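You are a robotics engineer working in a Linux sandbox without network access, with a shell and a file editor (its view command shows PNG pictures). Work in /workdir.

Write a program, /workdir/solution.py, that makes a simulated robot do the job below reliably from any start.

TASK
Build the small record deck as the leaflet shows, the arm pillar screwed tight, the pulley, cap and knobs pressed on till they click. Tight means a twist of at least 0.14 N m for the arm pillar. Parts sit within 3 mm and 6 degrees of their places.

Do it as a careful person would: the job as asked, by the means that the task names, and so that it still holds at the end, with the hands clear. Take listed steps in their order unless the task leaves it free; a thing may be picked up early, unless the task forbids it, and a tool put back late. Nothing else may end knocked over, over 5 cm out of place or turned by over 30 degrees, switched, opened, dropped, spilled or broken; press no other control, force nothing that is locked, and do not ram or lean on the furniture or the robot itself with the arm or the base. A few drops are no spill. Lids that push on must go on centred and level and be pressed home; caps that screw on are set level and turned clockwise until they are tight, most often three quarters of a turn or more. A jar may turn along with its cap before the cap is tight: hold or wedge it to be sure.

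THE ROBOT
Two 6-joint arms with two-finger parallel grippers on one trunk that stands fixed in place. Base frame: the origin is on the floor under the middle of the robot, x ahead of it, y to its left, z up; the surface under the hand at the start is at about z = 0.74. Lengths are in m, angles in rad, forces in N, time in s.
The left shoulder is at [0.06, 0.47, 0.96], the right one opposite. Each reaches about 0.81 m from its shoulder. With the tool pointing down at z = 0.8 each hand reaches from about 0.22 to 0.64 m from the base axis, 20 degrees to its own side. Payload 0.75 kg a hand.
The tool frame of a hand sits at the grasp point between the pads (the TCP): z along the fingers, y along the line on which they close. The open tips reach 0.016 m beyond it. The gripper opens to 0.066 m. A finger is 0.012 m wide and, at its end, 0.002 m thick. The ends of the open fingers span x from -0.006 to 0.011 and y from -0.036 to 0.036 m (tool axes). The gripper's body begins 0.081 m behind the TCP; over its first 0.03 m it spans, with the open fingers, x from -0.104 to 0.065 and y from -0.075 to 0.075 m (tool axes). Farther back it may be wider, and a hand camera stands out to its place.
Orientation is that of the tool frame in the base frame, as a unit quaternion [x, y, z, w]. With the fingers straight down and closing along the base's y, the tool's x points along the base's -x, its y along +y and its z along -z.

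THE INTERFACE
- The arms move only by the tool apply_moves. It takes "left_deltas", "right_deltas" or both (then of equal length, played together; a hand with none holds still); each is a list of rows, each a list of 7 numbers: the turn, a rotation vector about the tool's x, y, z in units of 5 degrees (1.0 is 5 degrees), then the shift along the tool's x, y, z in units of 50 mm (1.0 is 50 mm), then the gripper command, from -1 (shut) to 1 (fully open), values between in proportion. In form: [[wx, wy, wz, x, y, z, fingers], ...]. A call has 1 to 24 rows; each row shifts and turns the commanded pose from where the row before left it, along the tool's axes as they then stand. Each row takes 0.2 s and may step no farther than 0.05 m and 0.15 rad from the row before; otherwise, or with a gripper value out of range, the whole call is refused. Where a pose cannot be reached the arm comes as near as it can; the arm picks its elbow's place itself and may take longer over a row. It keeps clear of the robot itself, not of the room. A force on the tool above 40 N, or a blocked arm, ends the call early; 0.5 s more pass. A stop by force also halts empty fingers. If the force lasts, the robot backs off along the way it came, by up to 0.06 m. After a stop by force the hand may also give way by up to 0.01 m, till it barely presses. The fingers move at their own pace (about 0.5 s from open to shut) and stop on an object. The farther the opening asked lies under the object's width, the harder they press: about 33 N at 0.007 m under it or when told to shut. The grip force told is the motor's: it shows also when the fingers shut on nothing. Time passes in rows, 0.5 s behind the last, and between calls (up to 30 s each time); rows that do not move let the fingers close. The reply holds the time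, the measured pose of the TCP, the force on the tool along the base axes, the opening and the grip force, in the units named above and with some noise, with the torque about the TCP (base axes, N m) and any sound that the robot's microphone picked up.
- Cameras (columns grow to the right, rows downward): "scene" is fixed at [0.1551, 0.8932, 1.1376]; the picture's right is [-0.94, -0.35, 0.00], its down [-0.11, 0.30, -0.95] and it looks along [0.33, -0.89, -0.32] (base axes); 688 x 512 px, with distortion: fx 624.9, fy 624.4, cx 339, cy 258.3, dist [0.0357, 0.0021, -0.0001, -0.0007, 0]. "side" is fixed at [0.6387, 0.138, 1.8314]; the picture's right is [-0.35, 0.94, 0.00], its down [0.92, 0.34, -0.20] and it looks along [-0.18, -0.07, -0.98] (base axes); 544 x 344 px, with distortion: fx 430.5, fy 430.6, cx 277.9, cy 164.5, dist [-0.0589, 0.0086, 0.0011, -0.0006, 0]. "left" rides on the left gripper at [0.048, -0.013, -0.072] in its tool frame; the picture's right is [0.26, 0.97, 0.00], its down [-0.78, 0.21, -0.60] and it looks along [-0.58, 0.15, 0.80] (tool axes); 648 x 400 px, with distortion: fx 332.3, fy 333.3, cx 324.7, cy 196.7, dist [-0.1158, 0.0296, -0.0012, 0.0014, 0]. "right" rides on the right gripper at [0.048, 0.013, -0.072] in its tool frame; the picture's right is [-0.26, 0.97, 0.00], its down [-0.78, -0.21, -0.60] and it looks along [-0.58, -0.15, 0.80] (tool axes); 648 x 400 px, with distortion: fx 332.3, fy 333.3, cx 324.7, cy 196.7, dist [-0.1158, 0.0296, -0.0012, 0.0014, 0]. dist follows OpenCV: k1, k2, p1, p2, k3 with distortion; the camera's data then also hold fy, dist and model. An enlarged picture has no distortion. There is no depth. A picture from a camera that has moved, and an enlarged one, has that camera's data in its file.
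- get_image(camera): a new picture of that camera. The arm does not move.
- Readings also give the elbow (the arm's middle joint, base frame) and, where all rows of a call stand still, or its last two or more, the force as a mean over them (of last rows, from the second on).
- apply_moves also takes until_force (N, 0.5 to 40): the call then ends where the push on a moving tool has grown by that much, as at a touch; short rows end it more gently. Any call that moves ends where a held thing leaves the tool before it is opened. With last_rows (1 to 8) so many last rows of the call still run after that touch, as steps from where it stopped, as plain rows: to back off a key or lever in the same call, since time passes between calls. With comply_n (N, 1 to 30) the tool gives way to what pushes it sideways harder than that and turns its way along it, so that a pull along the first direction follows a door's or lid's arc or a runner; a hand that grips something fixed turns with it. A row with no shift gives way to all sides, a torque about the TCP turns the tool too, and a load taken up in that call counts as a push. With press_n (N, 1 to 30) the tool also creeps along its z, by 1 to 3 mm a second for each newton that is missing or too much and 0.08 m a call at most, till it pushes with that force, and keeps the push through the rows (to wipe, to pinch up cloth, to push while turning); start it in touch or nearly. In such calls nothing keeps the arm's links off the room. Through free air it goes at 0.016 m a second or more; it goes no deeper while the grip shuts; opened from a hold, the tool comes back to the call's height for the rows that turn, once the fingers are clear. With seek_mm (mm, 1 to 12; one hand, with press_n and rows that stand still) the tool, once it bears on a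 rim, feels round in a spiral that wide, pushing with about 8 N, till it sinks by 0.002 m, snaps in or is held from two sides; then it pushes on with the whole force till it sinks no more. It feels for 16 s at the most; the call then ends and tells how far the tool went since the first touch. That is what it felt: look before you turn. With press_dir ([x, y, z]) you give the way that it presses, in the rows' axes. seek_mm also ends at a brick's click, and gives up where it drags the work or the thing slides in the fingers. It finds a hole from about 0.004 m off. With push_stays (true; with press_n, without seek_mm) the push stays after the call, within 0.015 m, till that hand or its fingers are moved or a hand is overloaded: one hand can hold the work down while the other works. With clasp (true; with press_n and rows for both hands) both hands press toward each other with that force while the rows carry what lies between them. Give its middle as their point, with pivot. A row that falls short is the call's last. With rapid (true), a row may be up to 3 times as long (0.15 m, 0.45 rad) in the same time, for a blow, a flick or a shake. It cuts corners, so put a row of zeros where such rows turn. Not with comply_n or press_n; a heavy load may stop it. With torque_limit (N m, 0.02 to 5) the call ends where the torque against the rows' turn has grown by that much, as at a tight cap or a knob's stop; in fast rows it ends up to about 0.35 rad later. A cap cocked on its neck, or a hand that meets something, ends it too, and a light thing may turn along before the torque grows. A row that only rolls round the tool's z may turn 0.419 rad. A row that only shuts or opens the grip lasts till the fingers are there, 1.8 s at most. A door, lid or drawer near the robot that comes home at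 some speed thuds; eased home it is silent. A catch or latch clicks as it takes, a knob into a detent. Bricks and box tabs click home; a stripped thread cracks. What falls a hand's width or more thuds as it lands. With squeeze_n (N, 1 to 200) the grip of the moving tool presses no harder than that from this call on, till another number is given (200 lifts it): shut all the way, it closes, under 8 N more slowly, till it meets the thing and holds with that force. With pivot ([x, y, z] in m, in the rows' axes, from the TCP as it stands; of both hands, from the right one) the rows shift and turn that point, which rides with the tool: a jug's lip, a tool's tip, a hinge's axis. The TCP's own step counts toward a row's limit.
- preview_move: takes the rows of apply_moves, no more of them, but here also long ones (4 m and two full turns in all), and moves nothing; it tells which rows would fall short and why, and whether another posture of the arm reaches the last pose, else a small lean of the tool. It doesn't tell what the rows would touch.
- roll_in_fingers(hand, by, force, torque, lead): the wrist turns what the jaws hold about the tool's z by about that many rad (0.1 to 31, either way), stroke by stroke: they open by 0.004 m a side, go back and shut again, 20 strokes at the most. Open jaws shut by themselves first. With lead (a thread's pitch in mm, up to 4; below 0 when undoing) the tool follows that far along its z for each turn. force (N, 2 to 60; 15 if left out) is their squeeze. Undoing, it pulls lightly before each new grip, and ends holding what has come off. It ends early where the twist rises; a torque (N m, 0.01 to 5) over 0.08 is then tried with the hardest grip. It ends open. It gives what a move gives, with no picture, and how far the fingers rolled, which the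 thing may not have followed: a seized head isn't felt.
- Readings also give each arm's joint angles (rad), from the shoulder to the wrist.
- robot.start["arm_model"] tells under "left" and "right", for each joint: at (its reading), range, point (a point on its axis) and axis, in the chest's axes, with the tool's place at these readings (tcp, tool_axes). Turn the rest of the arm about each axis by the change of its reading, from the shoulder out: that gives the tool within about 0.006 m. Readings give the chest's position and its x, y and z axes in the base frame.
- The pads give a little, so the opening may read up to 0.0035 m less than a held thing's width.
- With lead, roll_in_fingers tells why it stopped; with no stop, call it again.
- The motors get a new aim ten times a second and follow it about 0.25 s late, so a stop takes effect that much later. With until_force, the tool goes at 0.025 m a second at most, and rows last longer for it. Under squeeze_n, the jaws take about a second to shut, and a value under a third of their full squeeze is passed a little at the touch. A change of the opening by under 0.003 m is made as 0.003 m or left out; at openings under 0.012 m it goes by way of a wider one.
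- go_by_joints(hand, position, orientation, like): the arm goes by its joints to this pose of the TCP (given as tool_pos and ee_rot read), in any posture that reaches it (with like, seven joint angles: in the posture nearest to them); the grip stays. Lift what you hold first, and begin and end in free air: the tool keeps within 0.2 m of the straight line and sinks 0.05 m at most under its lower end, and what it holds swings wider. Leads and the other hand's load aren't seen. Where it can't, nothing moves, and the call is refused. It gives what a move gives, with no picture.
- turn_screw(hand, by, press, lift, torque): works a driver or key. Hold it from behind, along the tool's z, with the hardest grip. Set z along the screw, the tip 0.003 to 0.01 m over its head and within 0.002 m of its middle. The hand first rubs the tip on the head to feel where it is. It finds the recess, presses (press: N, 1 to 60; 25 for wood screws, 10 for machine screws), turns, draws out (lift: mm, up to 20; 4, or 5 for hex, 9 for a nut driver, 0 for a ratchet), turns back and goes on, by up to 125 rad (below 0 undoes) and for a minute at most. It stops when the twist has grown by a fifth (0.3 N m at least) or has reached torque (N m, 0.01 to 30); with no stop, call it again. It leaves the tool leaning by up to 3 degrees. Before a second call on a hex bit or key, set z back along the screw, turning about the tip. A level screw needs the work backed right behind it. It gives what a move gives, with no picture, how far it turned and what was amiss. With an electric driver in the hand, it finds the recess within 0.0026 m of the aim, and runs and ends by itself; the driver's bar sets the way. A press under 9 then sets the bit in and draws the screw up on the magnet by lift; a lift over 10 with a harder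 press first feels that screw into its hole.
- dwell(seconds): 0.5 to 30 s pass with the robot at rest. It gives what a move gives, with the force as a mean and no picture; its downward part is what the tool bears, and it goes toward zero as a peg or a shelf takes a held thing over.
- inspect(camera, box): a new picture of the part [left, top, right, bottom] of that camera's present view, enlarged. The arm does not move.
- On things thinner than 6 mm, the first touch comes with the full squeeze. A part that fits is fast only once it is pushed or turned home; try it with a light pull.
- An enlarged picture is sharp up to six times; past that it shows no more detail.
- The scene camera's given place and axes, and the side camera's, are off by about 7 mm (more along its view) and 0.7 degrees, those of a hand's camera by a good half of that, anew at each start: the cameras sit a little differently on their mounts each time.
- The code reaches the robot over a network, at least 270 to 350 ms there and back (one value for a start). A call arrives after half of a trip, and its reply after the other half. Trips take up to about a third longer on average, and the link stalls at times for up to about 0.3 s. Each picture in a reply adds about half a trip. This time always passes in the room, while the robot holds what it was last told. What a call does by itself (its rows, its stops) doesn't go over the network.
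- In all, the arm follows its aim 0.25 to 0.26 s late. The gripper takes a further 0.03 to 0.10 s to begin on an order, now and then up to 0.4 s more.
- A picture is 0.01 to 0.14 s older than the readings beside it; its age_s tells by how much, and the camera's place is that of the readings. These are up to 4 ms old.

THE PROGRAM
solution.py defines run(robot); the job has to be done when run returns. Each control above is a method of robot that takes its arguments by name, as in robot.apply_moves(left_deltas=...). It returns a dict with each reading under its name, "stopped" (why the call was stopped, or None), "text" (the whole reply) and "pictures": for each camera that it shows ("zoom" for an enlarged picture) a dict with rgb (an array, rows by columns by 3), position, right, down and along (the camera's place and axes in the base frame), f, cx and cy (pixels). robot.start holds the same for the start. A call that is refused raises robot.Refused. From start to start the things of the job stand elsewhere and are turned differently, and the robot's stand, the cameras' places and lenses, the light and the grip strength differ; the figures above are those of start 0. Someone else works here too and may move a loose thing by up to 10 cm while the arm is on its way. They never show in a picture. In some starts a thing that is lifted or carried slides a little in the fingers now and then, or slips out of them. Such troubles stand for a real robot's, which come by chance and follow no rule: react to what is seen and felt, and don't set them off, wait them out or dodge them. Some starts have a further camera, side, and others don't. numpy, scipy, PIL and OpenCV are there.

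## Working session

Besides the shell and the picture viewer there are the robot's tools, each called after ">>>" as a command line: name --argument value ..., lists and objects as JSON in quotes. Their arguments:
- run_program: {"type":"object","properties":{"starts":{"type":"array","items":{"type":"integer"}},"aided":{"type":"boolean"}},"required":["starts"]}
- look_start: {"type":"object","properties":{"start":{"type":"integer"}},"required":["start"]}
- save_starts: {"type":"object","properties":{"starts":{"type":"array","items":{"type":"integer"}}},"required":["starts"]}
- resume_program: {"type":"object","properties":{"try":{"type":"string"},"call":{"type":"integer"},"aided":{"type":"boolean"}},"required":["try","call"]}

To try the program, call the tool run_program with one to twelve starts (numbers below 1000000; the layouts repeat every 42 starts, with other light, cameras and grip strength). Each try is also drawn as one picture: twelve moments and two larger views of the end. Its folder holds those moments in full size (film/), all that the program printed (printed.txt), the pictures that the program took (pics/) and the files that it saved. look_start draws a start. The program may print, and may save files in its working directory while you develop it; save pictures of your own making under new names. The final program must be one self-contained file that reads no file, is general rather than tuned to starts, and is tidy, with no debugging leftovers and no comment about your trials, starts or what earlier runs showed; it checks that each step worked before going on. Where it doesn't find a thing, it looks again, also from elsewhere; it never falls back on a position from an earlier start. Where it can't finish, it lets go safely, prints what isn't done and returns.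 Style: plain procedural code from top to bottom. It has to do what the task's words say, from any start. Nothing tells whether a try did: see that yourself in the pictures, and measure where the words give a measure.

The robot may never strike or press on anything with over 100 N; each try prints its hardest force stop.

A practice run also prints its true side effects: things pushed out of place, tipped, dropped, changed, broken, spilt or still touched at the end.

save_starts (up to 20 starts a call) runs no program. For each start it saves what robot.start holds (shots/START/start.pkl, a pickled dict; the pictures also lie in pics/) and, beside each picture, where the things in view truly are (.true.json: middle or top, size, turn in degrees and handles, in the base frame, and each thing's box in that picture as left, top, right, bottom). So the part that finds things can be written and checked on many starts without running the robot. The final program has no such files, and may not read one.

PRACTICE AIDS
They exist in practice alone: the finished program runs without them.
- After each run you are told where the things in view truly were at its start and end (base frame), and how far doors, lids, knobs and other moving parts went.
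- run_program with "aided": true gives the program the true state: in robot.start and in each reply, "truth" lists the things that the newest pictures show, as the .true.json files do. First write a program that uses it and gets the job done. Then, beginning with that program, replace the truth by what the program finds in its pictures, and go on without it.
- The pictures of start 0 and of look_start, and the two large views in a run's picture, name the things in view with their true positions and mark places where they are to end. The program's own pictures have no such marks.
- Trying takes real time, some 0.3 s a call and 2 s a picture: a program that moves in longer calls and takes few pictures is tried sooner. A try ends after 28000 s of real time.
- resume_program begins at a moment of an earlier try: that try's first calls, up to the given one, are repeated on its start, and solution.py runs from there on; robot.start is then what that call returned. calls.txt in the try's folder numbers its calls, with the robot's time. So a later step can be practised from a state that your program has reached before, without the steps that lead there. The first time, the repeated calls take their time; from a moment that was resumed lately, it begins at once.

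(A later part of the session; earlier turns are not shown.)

```bash
cd /workdir && W=190 ./lg 031_start28 7cap 9counterweight | sed -n '1,400p' | awk '$1>1060' | head -150
```

```text
1061 #772 close plinth [-0.55 -0.55 0. 2.21]
1062 #773 close plinth [-0.78 -0.89 0. 3.22]
1063 #774 close plinth [-0.75 -0.78 0. 2.92]
1065 #775 slide cap [10.91 7.67 0.33 0.98 -0. 6.7 9.6 2.6]
1066 #776 slide cap [5.67 6.68 0.26 0.22 -0. 4.2 6.6 0.5]
1067 #777 slide cap [3.67 1.69 0.05 0.52 -0. 6.7 10.6 3.2]
1068 #778 slide cap [-3. 1.53 0.05 0.4 -0. 6.7 10.8 7.6]
1075 #779 plinth edge 0.81 n 120 moved [0.87 0.87 -0.25 0.07 -0.04 0.06] 
1075 #780 measure arm merit 0.61 edge 0.78 n 204 moved [-0.01 0.09 -0.15 -0. 0.04 -0.47] 
1076 #781 measure cap merit 0.80 edge 0.87 n 236 moved [0.14 -0.28 2.07 0.02 -0.11 0.] 
1076 #782 seated cap [-0.18 0.26 18.07]
1076 #783 error cap [2.07 0.31 0.11]
1078 #784 close plinth [-0.86 0.41 0. 3.35]
1079 #785 close plinth [-0.65 0.41 0. 2.64]
1080 #786 close plinth [0.24 -0.28 0. 0.05]
1081 #787 touch plinth [-2.4 3.4 1. -0.17 0.52 0.14]
1082 #788 touch plinth [-3.9 3.4 0.6 -0.15 0.42 0.04]
1083 #789 touch plinth [-3.4 3.9 0.6 -0.15 0.32 -0.15]
1084 #790 press plinth [10. 0. -0.7 1.6 10. -0.95 0.35 -2.4 0.]
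1085 ! apply_moves None heard: snap
1085 #791 press plinth [14. -0. 3.6 -4. 13.1 -1.19 0.76 -3.48 0.]
1090 #792 measure arm merit 0.58 edge 0.77 n 109 moved [-0.07 -0.06 -0.09 -0.04 0.01 -0.17] 
1091 #793 measure cap merit 0.79 edge 0.85 n 239 moved [0.42 -0.23 0.57 0.1 -0.11 0.] 
1091 #794 seated cap [-0.45 0.16 16.57]
1091 #795 error cap [0.57 0.47 0.15]
1092 CHECKPOINT 8headshell 1092
1097 #796 examine headshell merit 0.51 edge 0.74 n 507 at [503.75 -179.77 761.76] axis [0.03 0.02 1.] 
1099 #797 direction headshell 37.607018
1099 #798 direction headshell 55.635105
1099 #799 direction headshell 98.13361
1099 #800 plan headshell ('right', 2, (0.11), (1.24))
1101 #801 measure headshell merit 0.51 edge 0.75 n 275 moved [0.83 -0.24 -1.53 0.75 -0.44 -0.22] 
1102 #802 close plinth [0.49 0.52 -0.01 0.28]
1103 #803 close plinth [2.2 -0.46 -0.04 3.92]
1104 #804 close plinth [-1.18 -0.62 0.03 2.68]
1105 #805 close plinth [-1.38 -0.61 0.03 2.49]
1106 #806 close plinth [0.06 0.19 -0. -0.35]
1107 #807 closed headshell [15.1 0.02 0.19 -0.65]
1110 #808 measure headshell merit 0.60 edge 0.74 n 241 moved [-0.14 0.12 0.94 0.48 0.14 -0.28] 
1110 #809 measure headshell merit 0.60 edge 0.74 n 241 moved [-0.14 0.15 0.95 0.57 0.12 -0.32] 
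1112 #810 measure headshell merit 0.55 edge 0.67 n 242 moved [-0.29 -0.03 0.78 0.38 0.41 -0.25] 
1112 #811 measure headshell merit 0.53 edge 0.68 n 242 moved [-0.17 0.23 0.68 1.55 -0.01 -0.24] 
1115 #812 down headshell [2.68 -0.57 -1.65 -3.9 -5.2 1.5]
1122 #813 examine headshell merit 0.57 edge 0.75 n 484 at [342.59 -12.29 762.69] axis [0.04 0. 1.] 
1124 #814 direction headshell 43.43358
1124 #815 direction headshell 81.3782
1124 #816 direction headshell 117.125084
1124 #817 plan headshell ('left', 2, (0.1), (0.14))
1129 #818 measure headshell merit 0.56 edge 0.72 n 260 moved [1.27 -2.24 -2.78 -1.13 -1.72 -0.28] 
1130 #819 close plinth [2.46 -2.85 0.04 -1.1]
1131 #820 close plinth [-1.04 -0.81 0.03 3.19]
1132 #821 close plinth [0.16 -0.25 0. 1.82]
1133 #822 closed headshell [15.1 -0.14 0.27 1.52]
1136 #823 measure headshell merit 0.52 edge 0.67 n 233 moved [0.84 0.17 0.61 2.4 -1.76 0.47] 
1136 #824 measure headshell merit 0.55 edge 0.69 n 237 moved [1.31 -0.14 0.48 1.79 -3.11 0.8] 
1138 #825 measure headshell merit 0.49 edge 0.72 n 226 moved [0.7 0.65 0.56 3.18 -1. 0.54] 
1138 #826 measure headshell merit 0.50 edge 0.72 n 232 moved [1.03 0.58 0.46 3.19 -1.91 0.85] 
1139 #827 plinth edge 0.74 n 298 moved [0.4 -0.01 -0. 0.18 -0.03 0.26] 
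1139 #828 measure arm merit 0.60 edge 0.79 n 63 moved [-0.16 0.26 -0.15 -0.23 0.03 -0.72] 
1141 #829 plinth edge 0.70 n 308 moved [0.31 0.03 0.06 0.16 -0.02 0.06] 
1141 #830 measure arm merit 0.60 edge 0.75 n 95 moved [-0.29 0.31 -0.12 -0.28 0.03 -0.78] 
1141 #831 measure headshell merit 0.52 edge 0.60 n 113 moved [-0.1 0.31 -0.53 0.73 -0.31 0.01] 
1141 #832 measure headshell merit 0.49 edge 0.67 n 110 moved [-0.32 0.12 -0.53 -0.69 0.09 -0.09] 
1141 #833 close plinth [1.28 -0.2 1.11 7.1]
1142 #834 close plinth [1.01 -0.16 1.04 3.42]
1143 #835 close plinth [0.3 -0.05 0.62 0.99]
1144 #836 close plinth [0.35 -0.05 0.32 -0.03]
1145 #837 slide headshell [11.97 12.4 0.69 -0.11 -0.08 -6.6 5.4 0.]
1146 #838 slide headshell [9.97 12.22 -0.47 0.08 0.67 -5.2 8.8 1.2]
1147 #839 slide headshell [7.97 12.2 -0.92 0.15 0.69 -5. 8.1 1.2]
1147 #840 retry headshell [-0.15 0.03 0.15 12.2]
1149 #841 close plinth [-2.6 0.42 -1.39 1.15]
1150 #842 close plinth [-2.25 0.36 -0.99 1.5]
1151 #843 close plinth [-0.38 0.06 -0.28 -0.42]
1152 #844 slide headshell [11.58 12.27 0.77 -0.12 1.21 6. -3.5 -1.4]
1153 #845 slide headshell [9.58 12.27 0.8 -0.13 1.13 -2. 5.5 -1.6]
1154 #846 slide headshell [7.58 12.26 -0.06 0.01 0.51 -2.7 6.5 -1.3]
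1154 #847 retry headshell [0. 0. 1.4 12.26]
1156 #848 close plinth [-1.31 0.2 -3.79 -0.84]
1157 #849 close plinth [-1.29 0.2 -2.9 -0.53]
1158 #850 close plinth [0.56 -0.09 0.5 0.69]
1159 #851 close plinth [0.43 -0.07 0.09 0.6]
1160 #852 slide headshell [12.6 12.71 -0.53 0.08 -0.55 2.6 -1.3 0.4]
1161 #853 slide headshell [10.6 11.34 0.38 -0.06 0.64 5.2 -1.7 0.4]
1162 #854 slide headshell [8.6 11.52 -0.59 0.1 1.04 3.9 -1.2 4.]
1163 #855 slide headshell [6.6 11.5 -0.61 0.1 1.14 -2.6 7.4 2.3]
1163 #856 retry headshell [-0. -0.01 -1.4 11.5]
1165 #857 close plinth [-2.13 0.34 0.24 0.38]
1166 #858 close plinth [-1.07 0.17 -0.77 1.32]
1167 #859 close plinth [0.73 -0.12 -0.07 -1.]
1168 #860 close plinth [1.29 -0.21 -0.17 -0.09]
1169 #861 close plinth [0.06 -0.01 -0. 0.8]
1170 #862 slide headshell [12.8 14.45 0.37 -0.06 0.48 4.8 -3.2 -0.5]
1171 #863 slide headshell [10.8 12.22 0.11 -0.02 0.24 5.2 -2.7 0.4]
1172 #864 slide headshell [8.8 12.19 -0.24 0.04 0.73 4.2 -1. 0.8]
1173 #865 slide headshell [6.8 11.86 -1.15 0.19 0.15 -5. 8.4 0.7]
1173 #866 retry headshell [-1.2 0.19 0.7 11.86]
1175 #867 close plinth [-0.19 0.02 -2.65 1.33]
1176 #868 close plinth [-1.45 0.23 -2.71 0.9]
1177 #869 close plinth [-0.35 0.06 -0.42 1.74]
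1178 #870 slide headshell [13.74 14.05 0.65 -0.1 0.55 4.1 -3. -0.9]
1179 #871 slide headshell [11.74 12.46 0.3 -0.05 0.6 3.7 -2.6 0.5]
1180 #872 slide headshell [9.74 11.32 0.98 -0.16 0.78 -3.6 3.5 -0.2]
1181 #873 slide headshell [7.74 11.07 0.64 -0.1 0.57 -2.5 3. 0.3]
1182 #874 slide headshell [5.74 8.36 0.99 -0.16 0.54 -1.9 3. 1.4]
1183 #875 slide headshell [-0.26 6.04 -0.23 0.04 1.15 -5.1 9.3 5.1]
1184 #876 lean headshell [5.81 3.8 5.4 1.3]
1185 #877 lean headshell [5.44 1.4 9.9 -0.8]
1186 #878 lean headshell [3.01 0.2 11.5 -1.7]
1187 #879 lean headshell [-2.45 3.1 8.3 -2.5]
1192 #880 plinth edge 0.79 n 347 moved [-2.38 -3.5 -0.03 0.06 -0.07 1.64] 
1192 #881 measure arm merit 0.49 edge 0.90 n 3 moved [-0.02 -0. -0.01 -0.02 0. 0.37] 
1193 #882 measure headshell merit 0.45 edge 0.59 n 397 moved [1.26 4.72 -0.88 -4.26 2.21 -1.63] 
1193 #883 seated headshell [-0.73 -120.33 -7.69]
1193 #884 error headshell [5.92 1.49 5.07]
1195 #885 plinth edge 0.82 n 331 moved [0.2 -0.27 0.15 -0.01 -0.08 0.] 
1195 #886 measure arm merit 0.48 edge 0.77 n 33 moved [-0.01 0.09 -0.07 -0.12 0.01 0.4] 
1196 #887 measure headshell merit 0.40 edge 0.52 n 371 moved [1.06 4.87 -0.41 -2.48 2.13 0.41] 
1196 #888 seated headshell [-0.51 -120.46 -7.2]
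1196 #889 error headshell [5.62 1.05 3.29]
1198 #890 measure headshell merit 0.65 edge 0.80 n 237 moved [-0.28 -0.94 -1.02 -2.57 -1.89 -1.04] 
1199 #891 close plinth [-2.41 0.75 0.02 9.]
1200 #892 close plinth [-1.28 0.04 -0.02 3.51]
1201 #893 close plinth [-1.08 0.1 -0.01 2.91]
1202 #894 close plinth [2.07 -1.71 -0.11 -3.77]
1203 #895 close plinth [3.16 -3.2 -0.22 -3.26]
1204 #896 close plinth [0.88 -0.98 -0.07 0.42]
1205 #897 close plinth [0.37 -0.02 0.01 0.89]
1206 #898 closed headshell [15.1 0.03 0.38 0.59]
1207 #899 lean headshell [4.95 -2.6 11.2 -3.]
1208 #900 lean headshell [4.48 -2.3 11.3 -4.9]
1209 #901 lean headshell [-5.35 -2.2 8.8 -5.2]
1210 ! apply_moves None heard: pop
1214 #902 plinth edge 0.56 n 277 moved [-2.78 2.02 -0.01 -0.01 -0.03 2.55] 
1214 #903 measure arm merit 0.31 edge 0.56 n 8 moved [-0.03 -0. -0.01 -0.02 0. 0.36] 
1215 #904 measure headshell merit 0.34 edge 0.52 n 346 moved [0.3 -4.38 -0.05 -1.98 2.33 -2.67] 
1217 #905 plinth edge 0.33 n 178 moved [-0.31 0.22 -0.08 0.02 -0.01 -0.] 
1217 #906 SETBACK plinth headshell: the plinth is not where it was
1219 #907 plinth edge 0.54 n 273 moved [-0.94 -4.48 0.13 -0.05 0.01 0.04] 
1221 #908 plinth edge 0.48 n 200 moved [0.33 -0.19 0.03 -0.01 -0.02 0.07] 
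1223 #909 plinth edge 0.33 n 193 moved [0.07 -0.2 0.05 -0.03 -0.01 -0.] 
1227 #910 plinth edge 0.81 n 266 moved [-0.41 0.77 -0.04 0.09 0.03 0.08] 
1229 #911 plinth edge 0.84 n 186 moved [0.22 0.02 -0.06 0.02 -0.01 -0.06] 
1231 #912 plinth edge 0.83 n 198 moved [0.35 0.1 0.21 0.01 -0.05 0.01] 
1233 #913 plinth edge 0.00 n 0 moved [0. 0. 0. 0. 0. 0.] 
1235 #914 plinth edge 0.00 n 0 moved [0. 0. 0. 0. 0. 0.] 
1237 #915 plinth edge 0.66 n 74 moved [0.15 -0.29 1.05 -0.11 -0.05 -0.] 
1239 #916 plinth edge 0.00 n 0 moved [0. 0. 0. 0. 0. 0.] 
1242 #917 plinth edge 0.31 n 6 moved [-0. 0.01 0.07 0. -0. 0.] 
1244 #918 plinth edge 0.00 n 0 moved [0. 0. 0. 0. 0. 0.] 
```

```bash
cd /workdir && cat exp/cl.py; ./py exp/cl.py 031_start28 1196 1222 cap headshell "tone arm" | cut -c1-260; cat src/f_motion.py
```

```text
# cl.py RUN a b [name]: calls with readings and a thing's true pose
import pickle,sys,numpy as np
np.set_printoptions(precision=1,suppress=True,linewidth=200)
calls=pickle.load(open('/workdir/runs/%s/calls.pkl'%sys.argv[1],'rb'))
a,b=int(sys.argv[2]),int(sys.argv[3])
for i,(name,k,r) in enumerate(calls,1):
    if not a<=i<=b: continue
    side='left' if 'left_deltas' in k or k.get('camera')=='left' else 'right'
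    tr=[(np.array(t['centre'])*1000).astype(int).tolist()+[int(t['yaw']),t.get('tilt')] for n in sys.argv[4:] for t in r.get('truth') or [] if n in t['name']]
    if side+'_tool_pos' not in r: print(i,name[:4],*tr); continue
    rows=np.array(k.get(side+'_deltas',np.zeros((0,7))))
    extra=[l for l in r['text'].split('\n') if l and not l.startswith(('left','right','t:','chest'))]
    print(i,side[0],len(rows),np.array(r[side+'_tool_pos'])*1000,'F',np.round(r[side+'_ft_force']),'g%.1f'%(r[side+'_finger_gap']*1000),*tr,r['stopped'] or '',' | '.join(extra)[:160])
1196 insp [395, 47, 833, -149, 0] [409, 167, 813, 172, 5] [399, 84, 818, 174, 0]
1197 l 14 [409.5 164.7 852.3] F [-0.  1.  2.] g28.1 [395, 47, 833, -149, 0] [409, 167, 813, 172, 5] [399, 84, 818, 174, 0]  
1198 insp [395, 47, 833, -149, 0] [409, 167, 813, 172, 5] [399, 84, 818, 174, 0]
1199 l 6 [411.5 164.4 841.8] F [ 6. -6. -2.] g28.1 [395, 47, 833, -149, 0] [409, 167, 813, 172, 5] [399, 84, 818, 174, 0]  
1200 l 2 [410.4 165.6 836.4] F [ 6. -5. -1.] g28.1 [395, 47, 833, -149, 0] [409, 167, 813, 172, 5] [399, 84, 818, 174, 0]  
1201 l 2 [410.2 165.6 835.8] F [ 4. -5. -1.] g28.1 [395, 47, 833, -149, 0] [409, 167, 813, 172, 5] [399, 84, 818, 174, 0]  
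1202 l 6 [407.5 169.  816. ] F [-2.  1.  2.] g28.1 [395, 47, 833, -149, 0] [409, 167, 813, 172, 5] [399, 84, 818, 174, 0]  
1203 l 2 [406.5 170.4 816.6] F [-5.  5. -1.] g28.1 [395, 47, 833, -149, 0] [409, 167, 813, 172, 5] [399, 84, 818, 174, 0]  
1204 l 2 [408.7 167.9 820.1] F [-6.  5.  2.] g28.1 [395, 47, 833, -149, 0] [409, 167, 813, 172, 5] [399, 84, 818, 174, 0]  
1205 l 2 [409.2 166.9 820.5] F [-5.  6.  1.] g28.1 [395, 47, 833, -149, 0] [409, 167, 813, 172, 5] [399, 84, 818, 174, 0]  
1206 l 2 [409.5 166.4 820.3] F [-4.  5.  0.] g15.1 [395, 47, 833, -149, 0] [409, 167, 813, 172, 5] [399, 84, 818, 173, 0]  
1207 l 3 [410.4 164.6 822.5] F [-3. 11. -3.] g15.1 [395, 46, 833, -149, 0] [410, 166, 816, 172, 4] [399, 82, 819, 173, 1]  
1208 l 3 [411.4 164.  823.7] F [-2. 11. -5.] g15.1 [395, 45, 833, -149, 0] [411, 165, 817, 172, 3] [399, 82, 819, 172, 1]  
1209 l 3 [407.1 154.7 825.6] F [-2.  9. -5.] g15.1 [394, 36, 834, -147, 1] [407, 156, 818, 172, 2] [397, 73, 820, 174, 2]  
1210 l 3 [407.6 154.8 826.8] F [-5.  5. -2.] g15.1 [394, 36, 837, -147, 0] [407, 156, 820, 172, 2] [398, 73, 821, 174, 2]  heard: pop
1211 l 2 [408.3 153.7 827.2] F [-1.  1. -1.] g28.1 [394, 36, 835, -147, 0] [402, 156, 813, 173, 4] [396, 73, 818, 176, 0]  
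1212 l 9 [408.3 149.3 862.7] F [-1.  0. -4.] g28.1 [394, 36, 835, -147, 0] [403, 156, 813, 172, 4] [396, 73, 818, 176, 0]  
1213 l 13 [390.3 202.1 869.6] F [ 6. -5. -2.] g66.0 [394, 36, 835, -147, 0] [403, 156, 813, 172, 4] [396, 73, 818, 176, 0]  
1214 get_ [394, 36, 835, -147, 0] [403, 156, 813, 172, 4] [396, 73, 818, 176, 0]
1215 insp [394, 36, 835, -147, 0] [403, 156, 813, 172, 4] [396, 73, 818, 176, 0]
1216 l 13 [362.3 166.  864.1] F [-4.  6. -1.] g66.0 [394, 36, 835, -147, 0] [403, 156, 813, 172, 4] [396, 73, 818, 176, 0]  
1217 get_ [394, 36, 835, -147, 0] [403, 156, 813, 172, 4] [396, 73, 818, 176, 0]
1218 l 18 [508.8 171.7 950.4] F [-10.   5.  -3.] g66.0 [394, 36, 835, -147, 0] [403, 156, 813, 172, 4] [396, 73, 818, 176, 0]  
1219 get_ [394, 36, 835, -147, 0] [403, 156, 813, 172, 4] [396, 73, 818, 176, 0]
1220 l 10 [458.7 159.  956.9] F [ 9. -6.  0.] g66.0 [394, 36, 835, -147, 0] [403, 156, 813, 172, 4] [396, 73, 818, 176, 0]  
1221 get_ [394, 36, 835, -147, 0] [403, 156, 813, 172, 4] [396, 73, 818, 176, 0]
1222 l 10 [425.7 112.2 951.2] F [-5.  6. -2.] g66.0 [394, 36, 835, -147, 0] [403, 156, 813, 172, 4] [396, 73, 818, 176, 0]  


# ---------------------------------------------------------------- moving
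# Friction keeps each joint anywhere in a band round its command. An arm's `lag` is how far each joint reads
# above its command while it turns upward; turning downward it reads a band's width higher.

FRICTION_BAND = np.array([6, 44, 14, 4, 7, 6]) * 0.001
USUAL_LAG = np.array([-2.5, 8, -3, -2, -3, -2.5]) * 0.001
LAG_RANGE = np.array([5, 18, 10, 8, 8, 6]) * 0.001
JOINT_STIFFNESS = np.array([140, 265, 227, 75, 140, 25])  # N m for each radian that a joint is held off its command.
FULL_GAP = 0.066
PARKED = np.array([0, -0.45, 1.75, 0, 1.5, 0])


def listen(reply):
    """Counts the parts that are heard to click home, less those that pop off again."""
    sounds = " ".join(line for line in reply.get("text", "").splitlines() if "heard" in line)
    S.clicks += ("snap" in sounds or "click" in sounds) - ("pop" in sounds)
    return reply


def take_reading(reading):
    S.reading = listen(reading)
    for arm in S.arms:
        arm.q = joints_at(arm, read_tool(arm), np.delete(reading[arm.name + "_joint angles"], 2) * JOINT_SIGNS[arm.name])
        arm.gap = reading[arm.name + "_finger_gap"]


def read_tool(arm):
    return frame(S.reading[arm.name + "_tool_pos"], Rotation.from_quat(S.reading[arm.name + "_ee_rot"]).as_matrix())


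def force_on(arm):
    return np.array(S.reading[arm.name + "_ft_force"])


def strain_for(arm, force, point):
    """How far the command must lie beyond the joints for this point of the tool to press with this force."""
    tool, axes, points = chain(arm, arm.q)
    return np.cross(axes, carry(tool, point) - points) @ force / JOINT_STIFFNESS


def side_pull(arm, point, way):
    """A blocked point that is commanded along `way` swerves, since the joints give unevenly. This sideways shift of
    the command, for each length by which the point is held back, keeps it pressing straight."""
    tool, axes, points = chain(arm, arm.q)
    shift = strain_for(arm, way, point) @ np.cross(axes, carry(tool, point) - points)
    return shift / (shift @ way) - way


def guess_command(arm):
    """Infers the command from the readings, after a call that has set it to the measured pose."""
    bearing = strain_for(arm, -EZ * np.clip(force_on(arm)[2] - 3, 0, 8), np.zeros(3))
    arm.aim = arm.q + bearing - arm.lag - FRICTION_BAND * (0.5, 0, 0.5, 0.5, 0.5, 0.5)


def send_rows(arm, rows, **options):
    """Plays these rows; false if the call was cut short."""
    rows = [[float(value) for value in row] + [float(2 * arm.opening / FULL_GAP - 1)] for row in rows]
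    take_reading(S.robot.apply_moves(**{arm.name + "_deltas": rows}, **options))
    if S.reading["stopped"] or "out of reach" in S.reading["text"]:
        guess_command(arm)
        return False
    return True


def command(arm, aims):
    """Commands these joint angles, a row each; false if the call was cut short."""
    rows = []
    for aim in aims:
        step = inv(chain(arm, arm.aim)[0]) @ chain(arm, aim)[0]
        parts = int(max(norm(step[:3, 3]) / 0.045, norm(rotvec(step[:3, :3])) / 0.14)) + 1
        poses = [chain(arm, q)[0] for q in np.linspace(arm.aim, aim, parts + 1)]
        steps = [inv(a) @ b for a, b in zip(poses, poses[1:])]
        rows += [np.r_[rotvec(s[:3, :3]) / (5 * DEG), s[:3, 3] / 0.05] for s in steps]
        arm.aim = aim
    return all(send_rows(arm, rows[first:first + 24]) for first in range(0, len(rows), 24))


def learn_lag(arm, way, gain):
    """Updates the lag of the joints that have just turned this way (1, -1 or 0 for each)."""
    strain = arm.q - arm.aim
    edge = strain - FRICTION_BAND * (way < 0)
    lag = np.clip(arm.lag + gain * (way != 0) * (edge - arm.lag), strain - FRICTION_BAND, strain)
    arm.lag = np.clip(lag, USUAL_LAG - LAG_RANGE, USUAL_LAG + LAG_RANGE)
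    arm.aim = arm.aim + lag - arm.lag  # Any more than that means that the command is not where it was thought to be.


def follow(arm, path, free=True):
    """Leads the joints through these readings, taking up the friction band wherever one turns back."""
    start = arm.q
    lag, aims, last = np.clip(start - arm.aim, arm.lag, arm.lag + FRICTION_BAND), [], start
    way = np.zeros(6)
    for q in path:
        moving = np.abs(q - last) > 0.0004
        way, last = np.where(moving, np.sign(q - last), way), np.where(moving, q, last)
        aims.append(q - np.where(way > 0, arm.lag, np.where(way < 0, arm.lag + FRICTION_BAND, lag)))
    if not command(arm, aims):
        return False
    if free:
        learn_lag(arm, way * (np.abs(path - start).max(0) > 0.002), 0.85)
    return True


def paced(arm, path, stride):
    """The path cut into rows of about this length, with shorter ones at both ends."""
    poses = [chain(arm, q)[0] for q in path]
    steps = [twist_between(a, b) for a, b in zip(poses, poses[1:])]
    run = np.r_[0, np.cumsum([max(norm(s[:3]), 0.25 * norm(s[3:])) + 1e-9 for s in steps])]
    count = int(run[-1] / stride) + 1
    strides = np.r_[0.4, np.ones(count), 0.4, 0.12, 0.04] if run[-1] > 2 * MM else np.ones(1)
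    marks = np.cumsum(strides) / strides.sum() * run[-1]
    return np.array([np.interp(marks, run, joint) for joint in np.transpose(path)]).T


def straight_path(arm, T):
    here = true_tool(arm)
    step = twist_between(here, T)
    return [arm.q] + [reading_for(arm, nudged(here, step * share)) for share in np.linspace(0, 1, 9)[1:]]


def glide(arm, T, stride=0.012, free=True):
    """Takes the tool to T on a straight line; false if the call was cut short."""
    path = np.array(straight_path(arm, T))
    if ((path[-1] < JOINT_LOW - 0.12) | (path[-1] > JOINT_HIGH + 0.06)).any() or np.abs(np.diff(path, axis=0)).max() > 0.5:
        raise Setback("a pose is out of the arm's reach")
    return follow(arm, paced(arm, path, stride), free)


def withdraw(arm, shift):
    """Draws the tool back by this shift, or by as much of it as the arm can."""
    stops = [shifted(true_tool(arm), share * shift) for share in np.linspace(0, 1, 8)]
    return glide(arm, [T for T in stops if T is stops[0] or within_reach(arm, T, -0.05)][-1], stride=0.007, free=False)


CUBE = np.stack(np.meshgrid(*[np.linspace(-1, 1, 21)] * 3), -1).reshape(-1, 3)


def nudge(arm, point, shift, way, free=True):
    """Shifts a point that rides with the tool by a few millimetres, most exactly across `way`.

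    Small turns are followed unevenly, so the command is only shifted: as far as it takes with the joints' friction."""
    tool, axes, points = chain(arm, arm.q)
    per_shift = np.linalg.inv(np.c_[np.cross(axes, tool[:3, 3] - points), axes].T)[:, :3]
    lever, weights = np.cross(axes, carry(tool, point) - points), np.eye(3) - 0.7 * np.outer(way, way)
    best = shift
    for span in (7 * MM, 0.8 * MM):
        tries = best + span * CUBE
        strain = arm.q - arm.aim - tries @ per_shift.T
        turns = np.clip(strain, arm.lag, arm.lag + FRICTION_BAND) - strain
        pick = ((((turns @ lever - shift) @ weights) ** 2).sum(1) + 0.01 * ((tries - shift) ** 2).sum(1)).argmin()
        best, turn = tries[pick], turns[pick]
    aimed = chain(arm, arm.aim)[0]
    arm.aim = joints_for(arm, shifted(aimed, best))
    if not send_rows(arm, [np.r_[0, 0, 0, best @ aimed[:3, :3] / 0.1]] * 2):
        return False
    if free:
        learn_lag(arm, np.sign(turn) * (np.abs(turn) > 0.0005), 0.5)
    return True


def must(done):
    if not done:
        raise Setback("the arm was stopped")


def miss_of(arm, T, point, way):
    """How far the point lies from where it would with the tool at T: across `way`, and short along it."""
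    miss = carry(T, point) - carry(true_tool(arm), point)
    return miss - way * (miss @ way), float(miss @ way)


def close_in(arm, T, point, way, gap, tolerance, slack=3.5 * MM):
    """Creeps along `way` toward the tool pose T till the point is in line with its place, and short of it by the gap
    or up to `slack` more."""
    for _ in range(8):
        across, short = miss_of(arm, T, point, way)
        spare = short - gap
        note('close', None, None, [], np.r_[across, spare] * 1000)
        if norm(across) < tolerance and -1 * MM < spare < slack:
            return
        if force_on(arm) @ way < -17 and spare > 3 * MM:
            raise Setback("something is in the way")
        step = spare - 0.3 * slack
        must(nudge(arm, point, 0.85 * across + way * np.minimum(step, max(2 * MM, step - 2 * MM)), way))


def lean(arm, force, point):
    """Makes a point of the tool press on what it touches with this force; false if the call was cut short."""
    strain = strain_for(arm, force, point)
    edge = np.clip(strain / 0.01, -1, 1) * (0.5, 1, 1, 0, 0, 0)
    return command(arm, np.linspace(arm.aim, arm.q + strain - arm.lag - FRICTION_BAND * (1 - edge) / 2, 4)[1:])


def set_fingers(arm, opening):
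    arm.opening = float(np.clip(opening, 0, FULL_GAP))
    send_rows(arm, np.zeros((2, 6)))


def way_up(arm, q, ground, points):
    """Joint readings that lead straight up from q till these points on the tool are well clear of everything."""
    path, T = [q], true_tool(arm, q)
    while len(path) < 10 and clearance(ground, T, points, ROOMY) < 0.012 and within_reach(arm, shifted(T, EZ * 0.008), -0.05):
        T = shifted(T, EZ * 0.008)
        path.append(reading_for(arm, T))


def travel(arm, goal):
    """Swings the joints to these readings, in an arch high enough to clear everything."""
    gaps = np.linspace(arm.gap, arm.opening, 1 if arm.held else int(abs(arm.opening - arm.gap) / (8 * MM)) + 2)
    points = np.unique(np.vstack([hand_points(gap)[0] for gap in gaps]), axis=0)
    if arm.held:
        points = np.r_[points, carry(arm.grasp, arm.held.skin)]
    ground = ground_map(bodies())
    up, down = way_up(arm, arm.q, ground, points), way_up(arm, goal, ground, points)[::-1]
    if norm(true_tool(arm, goal)[:2, 3] - true_tool(arm)[:2, 3]) < 0.004 and np.abs(goal - arm.q).max() < 0.15:
        up, down = up[:1], down[-1:]
    share = np.linspace(0, 1, 61)[:, None]
    arch = np.minimum(1, 7 * np.minimum(share, 1 - share)) * np.array([0, -1, 0, 0, 0, 0])
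    across = np.clip(1.2 * share - 0.1, 0, 1)
    best = None
    for height in np.arange(0, 0.65, 0.05):
        path = up[-1] + (across if height else share) * (down[0] - up[-1]) + height * arch
        tools = np.array([true_tool(arm, q) for q in path])
        free = clearance(ground, tools, points, ROOMY)
        ends = [free[end] - 0.004 + 0.5 * np.linalg.norm(tools[:, :3, 3] - tools[end, :3, 3], axis=1) for end in (0, -1)]
        lack = (np.minimum(0.012, np.minimum(*ends)) - free).max()
        if best is None or lack < best[0]:
            best = (lack, path)
        if lack <= 0:
            break
    rise, rest = paced(arm, up, 0.012)[:-2], paced(arm, np.r_[best[1], down], 0.022 if arm.held else 0.032)
    if len(rise) and len(gaps) > 2:  # The fingers stay as they are till they are clear.
        opening, arm.opening = arm.opening, arm.gap
        risen, arm.opening, rise = follow(arm, rise, free=False), opening, rise[:0]
        must(risen)
    must(follow(arm, np.r_[rise, rest]))


def park(arm):
    if np.abs(arm.q - PARKED).max() > 0.1:
        travel(arm, PARKED)


def go(arm, T):
    """Takes the tool to T through free space, with the other arm out of the way."""
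    for other in S.arms:
        if other is not arm:
            park(other)
    travel(arm, reading_for(arm, T))
```

```bash
cd /workdir; grep -H "heard" runs/02[2-9]_start*/log.txt runs/03*_start*/log.txt | grep -v "heard: snap" | cut -c1-160; echo; W=150 ./lg 031_start28 8headshell 9counterweight "close|plinth edge" | awk '$1>1244' | head -70
```

```text
runs/024_start8/log.txt: 487   56   ! apply_moves None heard: pop
runs/031_start28/log.txt:1210 3068   ! apply_moves None heard: pop

1246 #919 plinth edge 0.00 n 0 moved [0. 0. 0. 0. 0. 0.] 
1248 #920 plinth edge 0.00 n 0 moved [0. 0. 0. 0. 0. 0.] 
1248 #921 board plinth [-0.07 -1.81 -1.38 0. 0. -0.14]
1251 #922 plinth edge 0.88 n 239 moved [0.6 0.97 0.08 0.05 -0.07 0.11] 
1251 #923 measure arm merit 0.53 edge 0.87 n 23 moved [-0.01 0. -0. -0.01 0. 0.27] 
1252 #924 measure headshell merit 0.34 edge 0.53 n 348 moved [1.02 4.12 -0.23 -2.15 2.36 -2.28] 
1254 #925 plinth edge 0.81 n 157 moved [-0.11 0.32 0.07 0.02 -0.06 0.06] 
1254 #926 measure arm merit 0.66 edge 0.84 n 85 moved [-0.18 0.01 -0.15 -0.1 0.01 0.33] 
1255 #927 measure headshell merit 0.50 edge 0.59 n 294 moved [1.97 5.27 -1.96 -3.77 2.29 -3.06] 
1255 #928 seated headshell [-1.62 -120.89 -8.76]
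1255 #929 error headshell [6.34 2.93 5.37]
1255 #930 plan headshell ('left', 4, (0.02), (0.06))
1257 #931 measure headshell merit 0.56 edge 0.77 n 266 moved [-0.81 -2.04 -0.1 1.57 -1.59 0.12] 
1265 #937 measure headshell merit 0.46 edge 0.68 n 227 moved [0.28 0.43 1.29 0.2 -0.4 -0.06] 
1265 #938 measure headshell merit 0.48 edge 0.73 n 227 moved [0.83 0.26 1.1 0.07 -1.92 0.05] 
1265 #939 SETBACK plinth headshell: it did not sit right
1269 #940 plinth edge 0.85 n 176 moved [0.17 -0.24 0.13 0.05 0.01 -0.01] 
1271 #941 plinth edge 0.83 n 199 moved [0.57 0.7 -0.01 0.01 -0.04 -0.03] 
1273 #942 plinth edge 0.71 n 227 moved [-0.95 -0.34 -0.34 -0.02 0.12 -0.01] 
1275 #943 plinth edge 0.00 n 0 moved [0. 0. 0. 0. 0. 0.] 
1277 #944 plinth edge 0.00 n 0 moved [0. 0. 0. 0. 0. 0.] 
1279 #945 plinth edge 0.37 n 22 moved [0.01 0.15 0.68 0.05 -0.04 0.01] 
1281 #946 plinth edge 0.00 n 0 moved [0. 0. 0. 0. 0. 0.] 
1281 #947 board plinth [1.49 -1.48 1.03 0. 0. -0.31]
1291 #948 plinth edge 0.55 n 211 moved [0.08 -0.6 -0.49 -0.07 0.05 -0.02] 
1293 #949 plinth edge 0.57 n 184 moved [0.52 -0.4 0.34 0.02 -0.04 -0.07] 
1295 #950 plinth edge 0.51 n 237 moved [0.15 0.01 0.31 0.03 -0.05 -0.] 
1297 #951 plinth edge 0.47 n 123 moved [-0.17 1.07 0.49 0.09 -0.04 0.12] 
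1301 #952 examine headshell merit 0.56 edge 0.76 n 494 at [343. -39.65 762.56] axis [0.01 0.02 1.] 
1303 #953 direction headshell 39.163757
1303 #954 direction headshell 76.09195
1303 #955 direction headshell 96.604416
1303 #956 plan headshell ('left', 1, (0.24), (0.28))
1307 #957 measure headshell merit 0.51 edge 0.79 n 263 moved [0.89 -1.45 -3. 2.73 0.33 0.89] 
1315 #963 measure headshell merit 0.52 edge 0.67 n 228 moved [0.46 0.03 0.13 -0.08 -0.63 0.15] 
1315 #964 measure headshell merit 0.52 edge 0.66 n 233 moved [0.65 0.1 0.06 0.13 -1.09 0.25] 
1317 #965 measure headshell merit 0.52 edge 0.71 n 226 moved [0.5 -0.13 0.14 0.14 -0.53 0.23] 
1317 #966 measure headshell merit 0.52 edge 0.71 n 230 moved [0.78 -0.18 0.04 0.13 -1.29 0.4] 
1318 #967 plinth edge 0.72 n 298 moved [0.27 0.71 -0.23 0.21 0.02 0.2] 
1318 #968 measure arm merit 0.58 edge 0.75 n 76 moved [-0.1 0.11 -0.05 -0.12 0. -0.79] 
1320 #969 plinth edge 0.70 n 308 moved [0.33 0.39 -0.21 0.19 0.01 0.13] 
1320 #970 measure arm merit 0.61 edge 0.76 n 89 moved [-0.04 0.18 -0.08 -0.15 0.01 -0.77] 
1320 #971 measure headshell merit 0.45 edge 0.60 n 112 moved [-0.14 0.26 -0.45 0.45 -0.11 0.16] 
1320 #972 measure headshell merit 0.46 edge 0.63 n 110 moved [-0.12 0.4 -0.3 0.74 -0.44 0.24] 
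1323 #976 slide headshell [11.87 12.36 0.26 -0.02 0.05 -3.7 5. -0.3]
1324 #977 slide headshell [9.87 12.39 0.04 -0. 0.79 -5.7 7.7 0.]
1325 #978 slide headshell [7.87 12.3 -0.8 0.07 0.73 -4.8 10. 1.1]
1325 #979 retry headshell [-0.19 0.02 0.18 12.3]
1330 #983 slide headshell [11.56 12.35 0.05 -0. -0.58 4.6 -3. -1.]
1331 #984 slide headshell [9.56 12.29 -0.34 0.03 -0.28 5.4 -0.5 -0.1]
1332 #985 slide headshell [7.56 12.35 -0.9 0.07 -0.05 2.7 3. 0.9]
1332 #986 retry headshell [0. 0. 1.4 12.35]
1340 #993 slide headshell [13.94 14.57 -0.74 0.06 -0.29 0.5 -0.5 -0.5]
1341 #994 slide headshell [11.94 12.4 -0.28 0.02 -0.04 4. -3.1 0.1]
1342 #995 slide headshell [9.94 10.75 0.04 -0. 0.02 3.6 -2.1 0.3]
1343 #996 slide headshell [7.94 8.88 0.54 -0.04 0.48 2.4 -1.3 1.9]
1344 #997 slide headshell [1.94 3.1 1.29 -0.11 1.38 -5.2 6.6 1.7]
1345 #998 slide headshell [-3. -1.35 1.82 -0.15 0.96 -5.5 7.2 1.9]
1350 #999 plinth edge 0.82 n 319 moved [-0.03 0.76 -0.01 0.07 -0.05 0.09] 
1350 #1000 measure arm merit 0.50 edge 0.91 n 13 moved [-0.03 -0. -0.01 -0.03 0. 0.6] 
1351 #1001 measure headshell merit 0.33 edge 0.51 n 365 moved [0.49 -1.04 -0.32 -1.08 2.04 0.28] 
1353 #1002 plinth edge 0.80 n 184 moved [0.1 -0.25 0.21 -0. -0.1 -0.05] 
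1353 #1003 measure arm merit 0.67 edge 0.85 n 111 moved [-0.03 0.15 -0.13 -0.08 0.01 0.61] 
1354 #1004 measure headshell merit 0.46 edge 0.64 n 329 moved [0.78 -0.66 -1.26 -2.23 2.74 -0.35] 
1354 #1005 seated headshell [-0.81 -114.89 -8.07]
1354 #1006 error headshell [-0.03 1.94 3.55]
```

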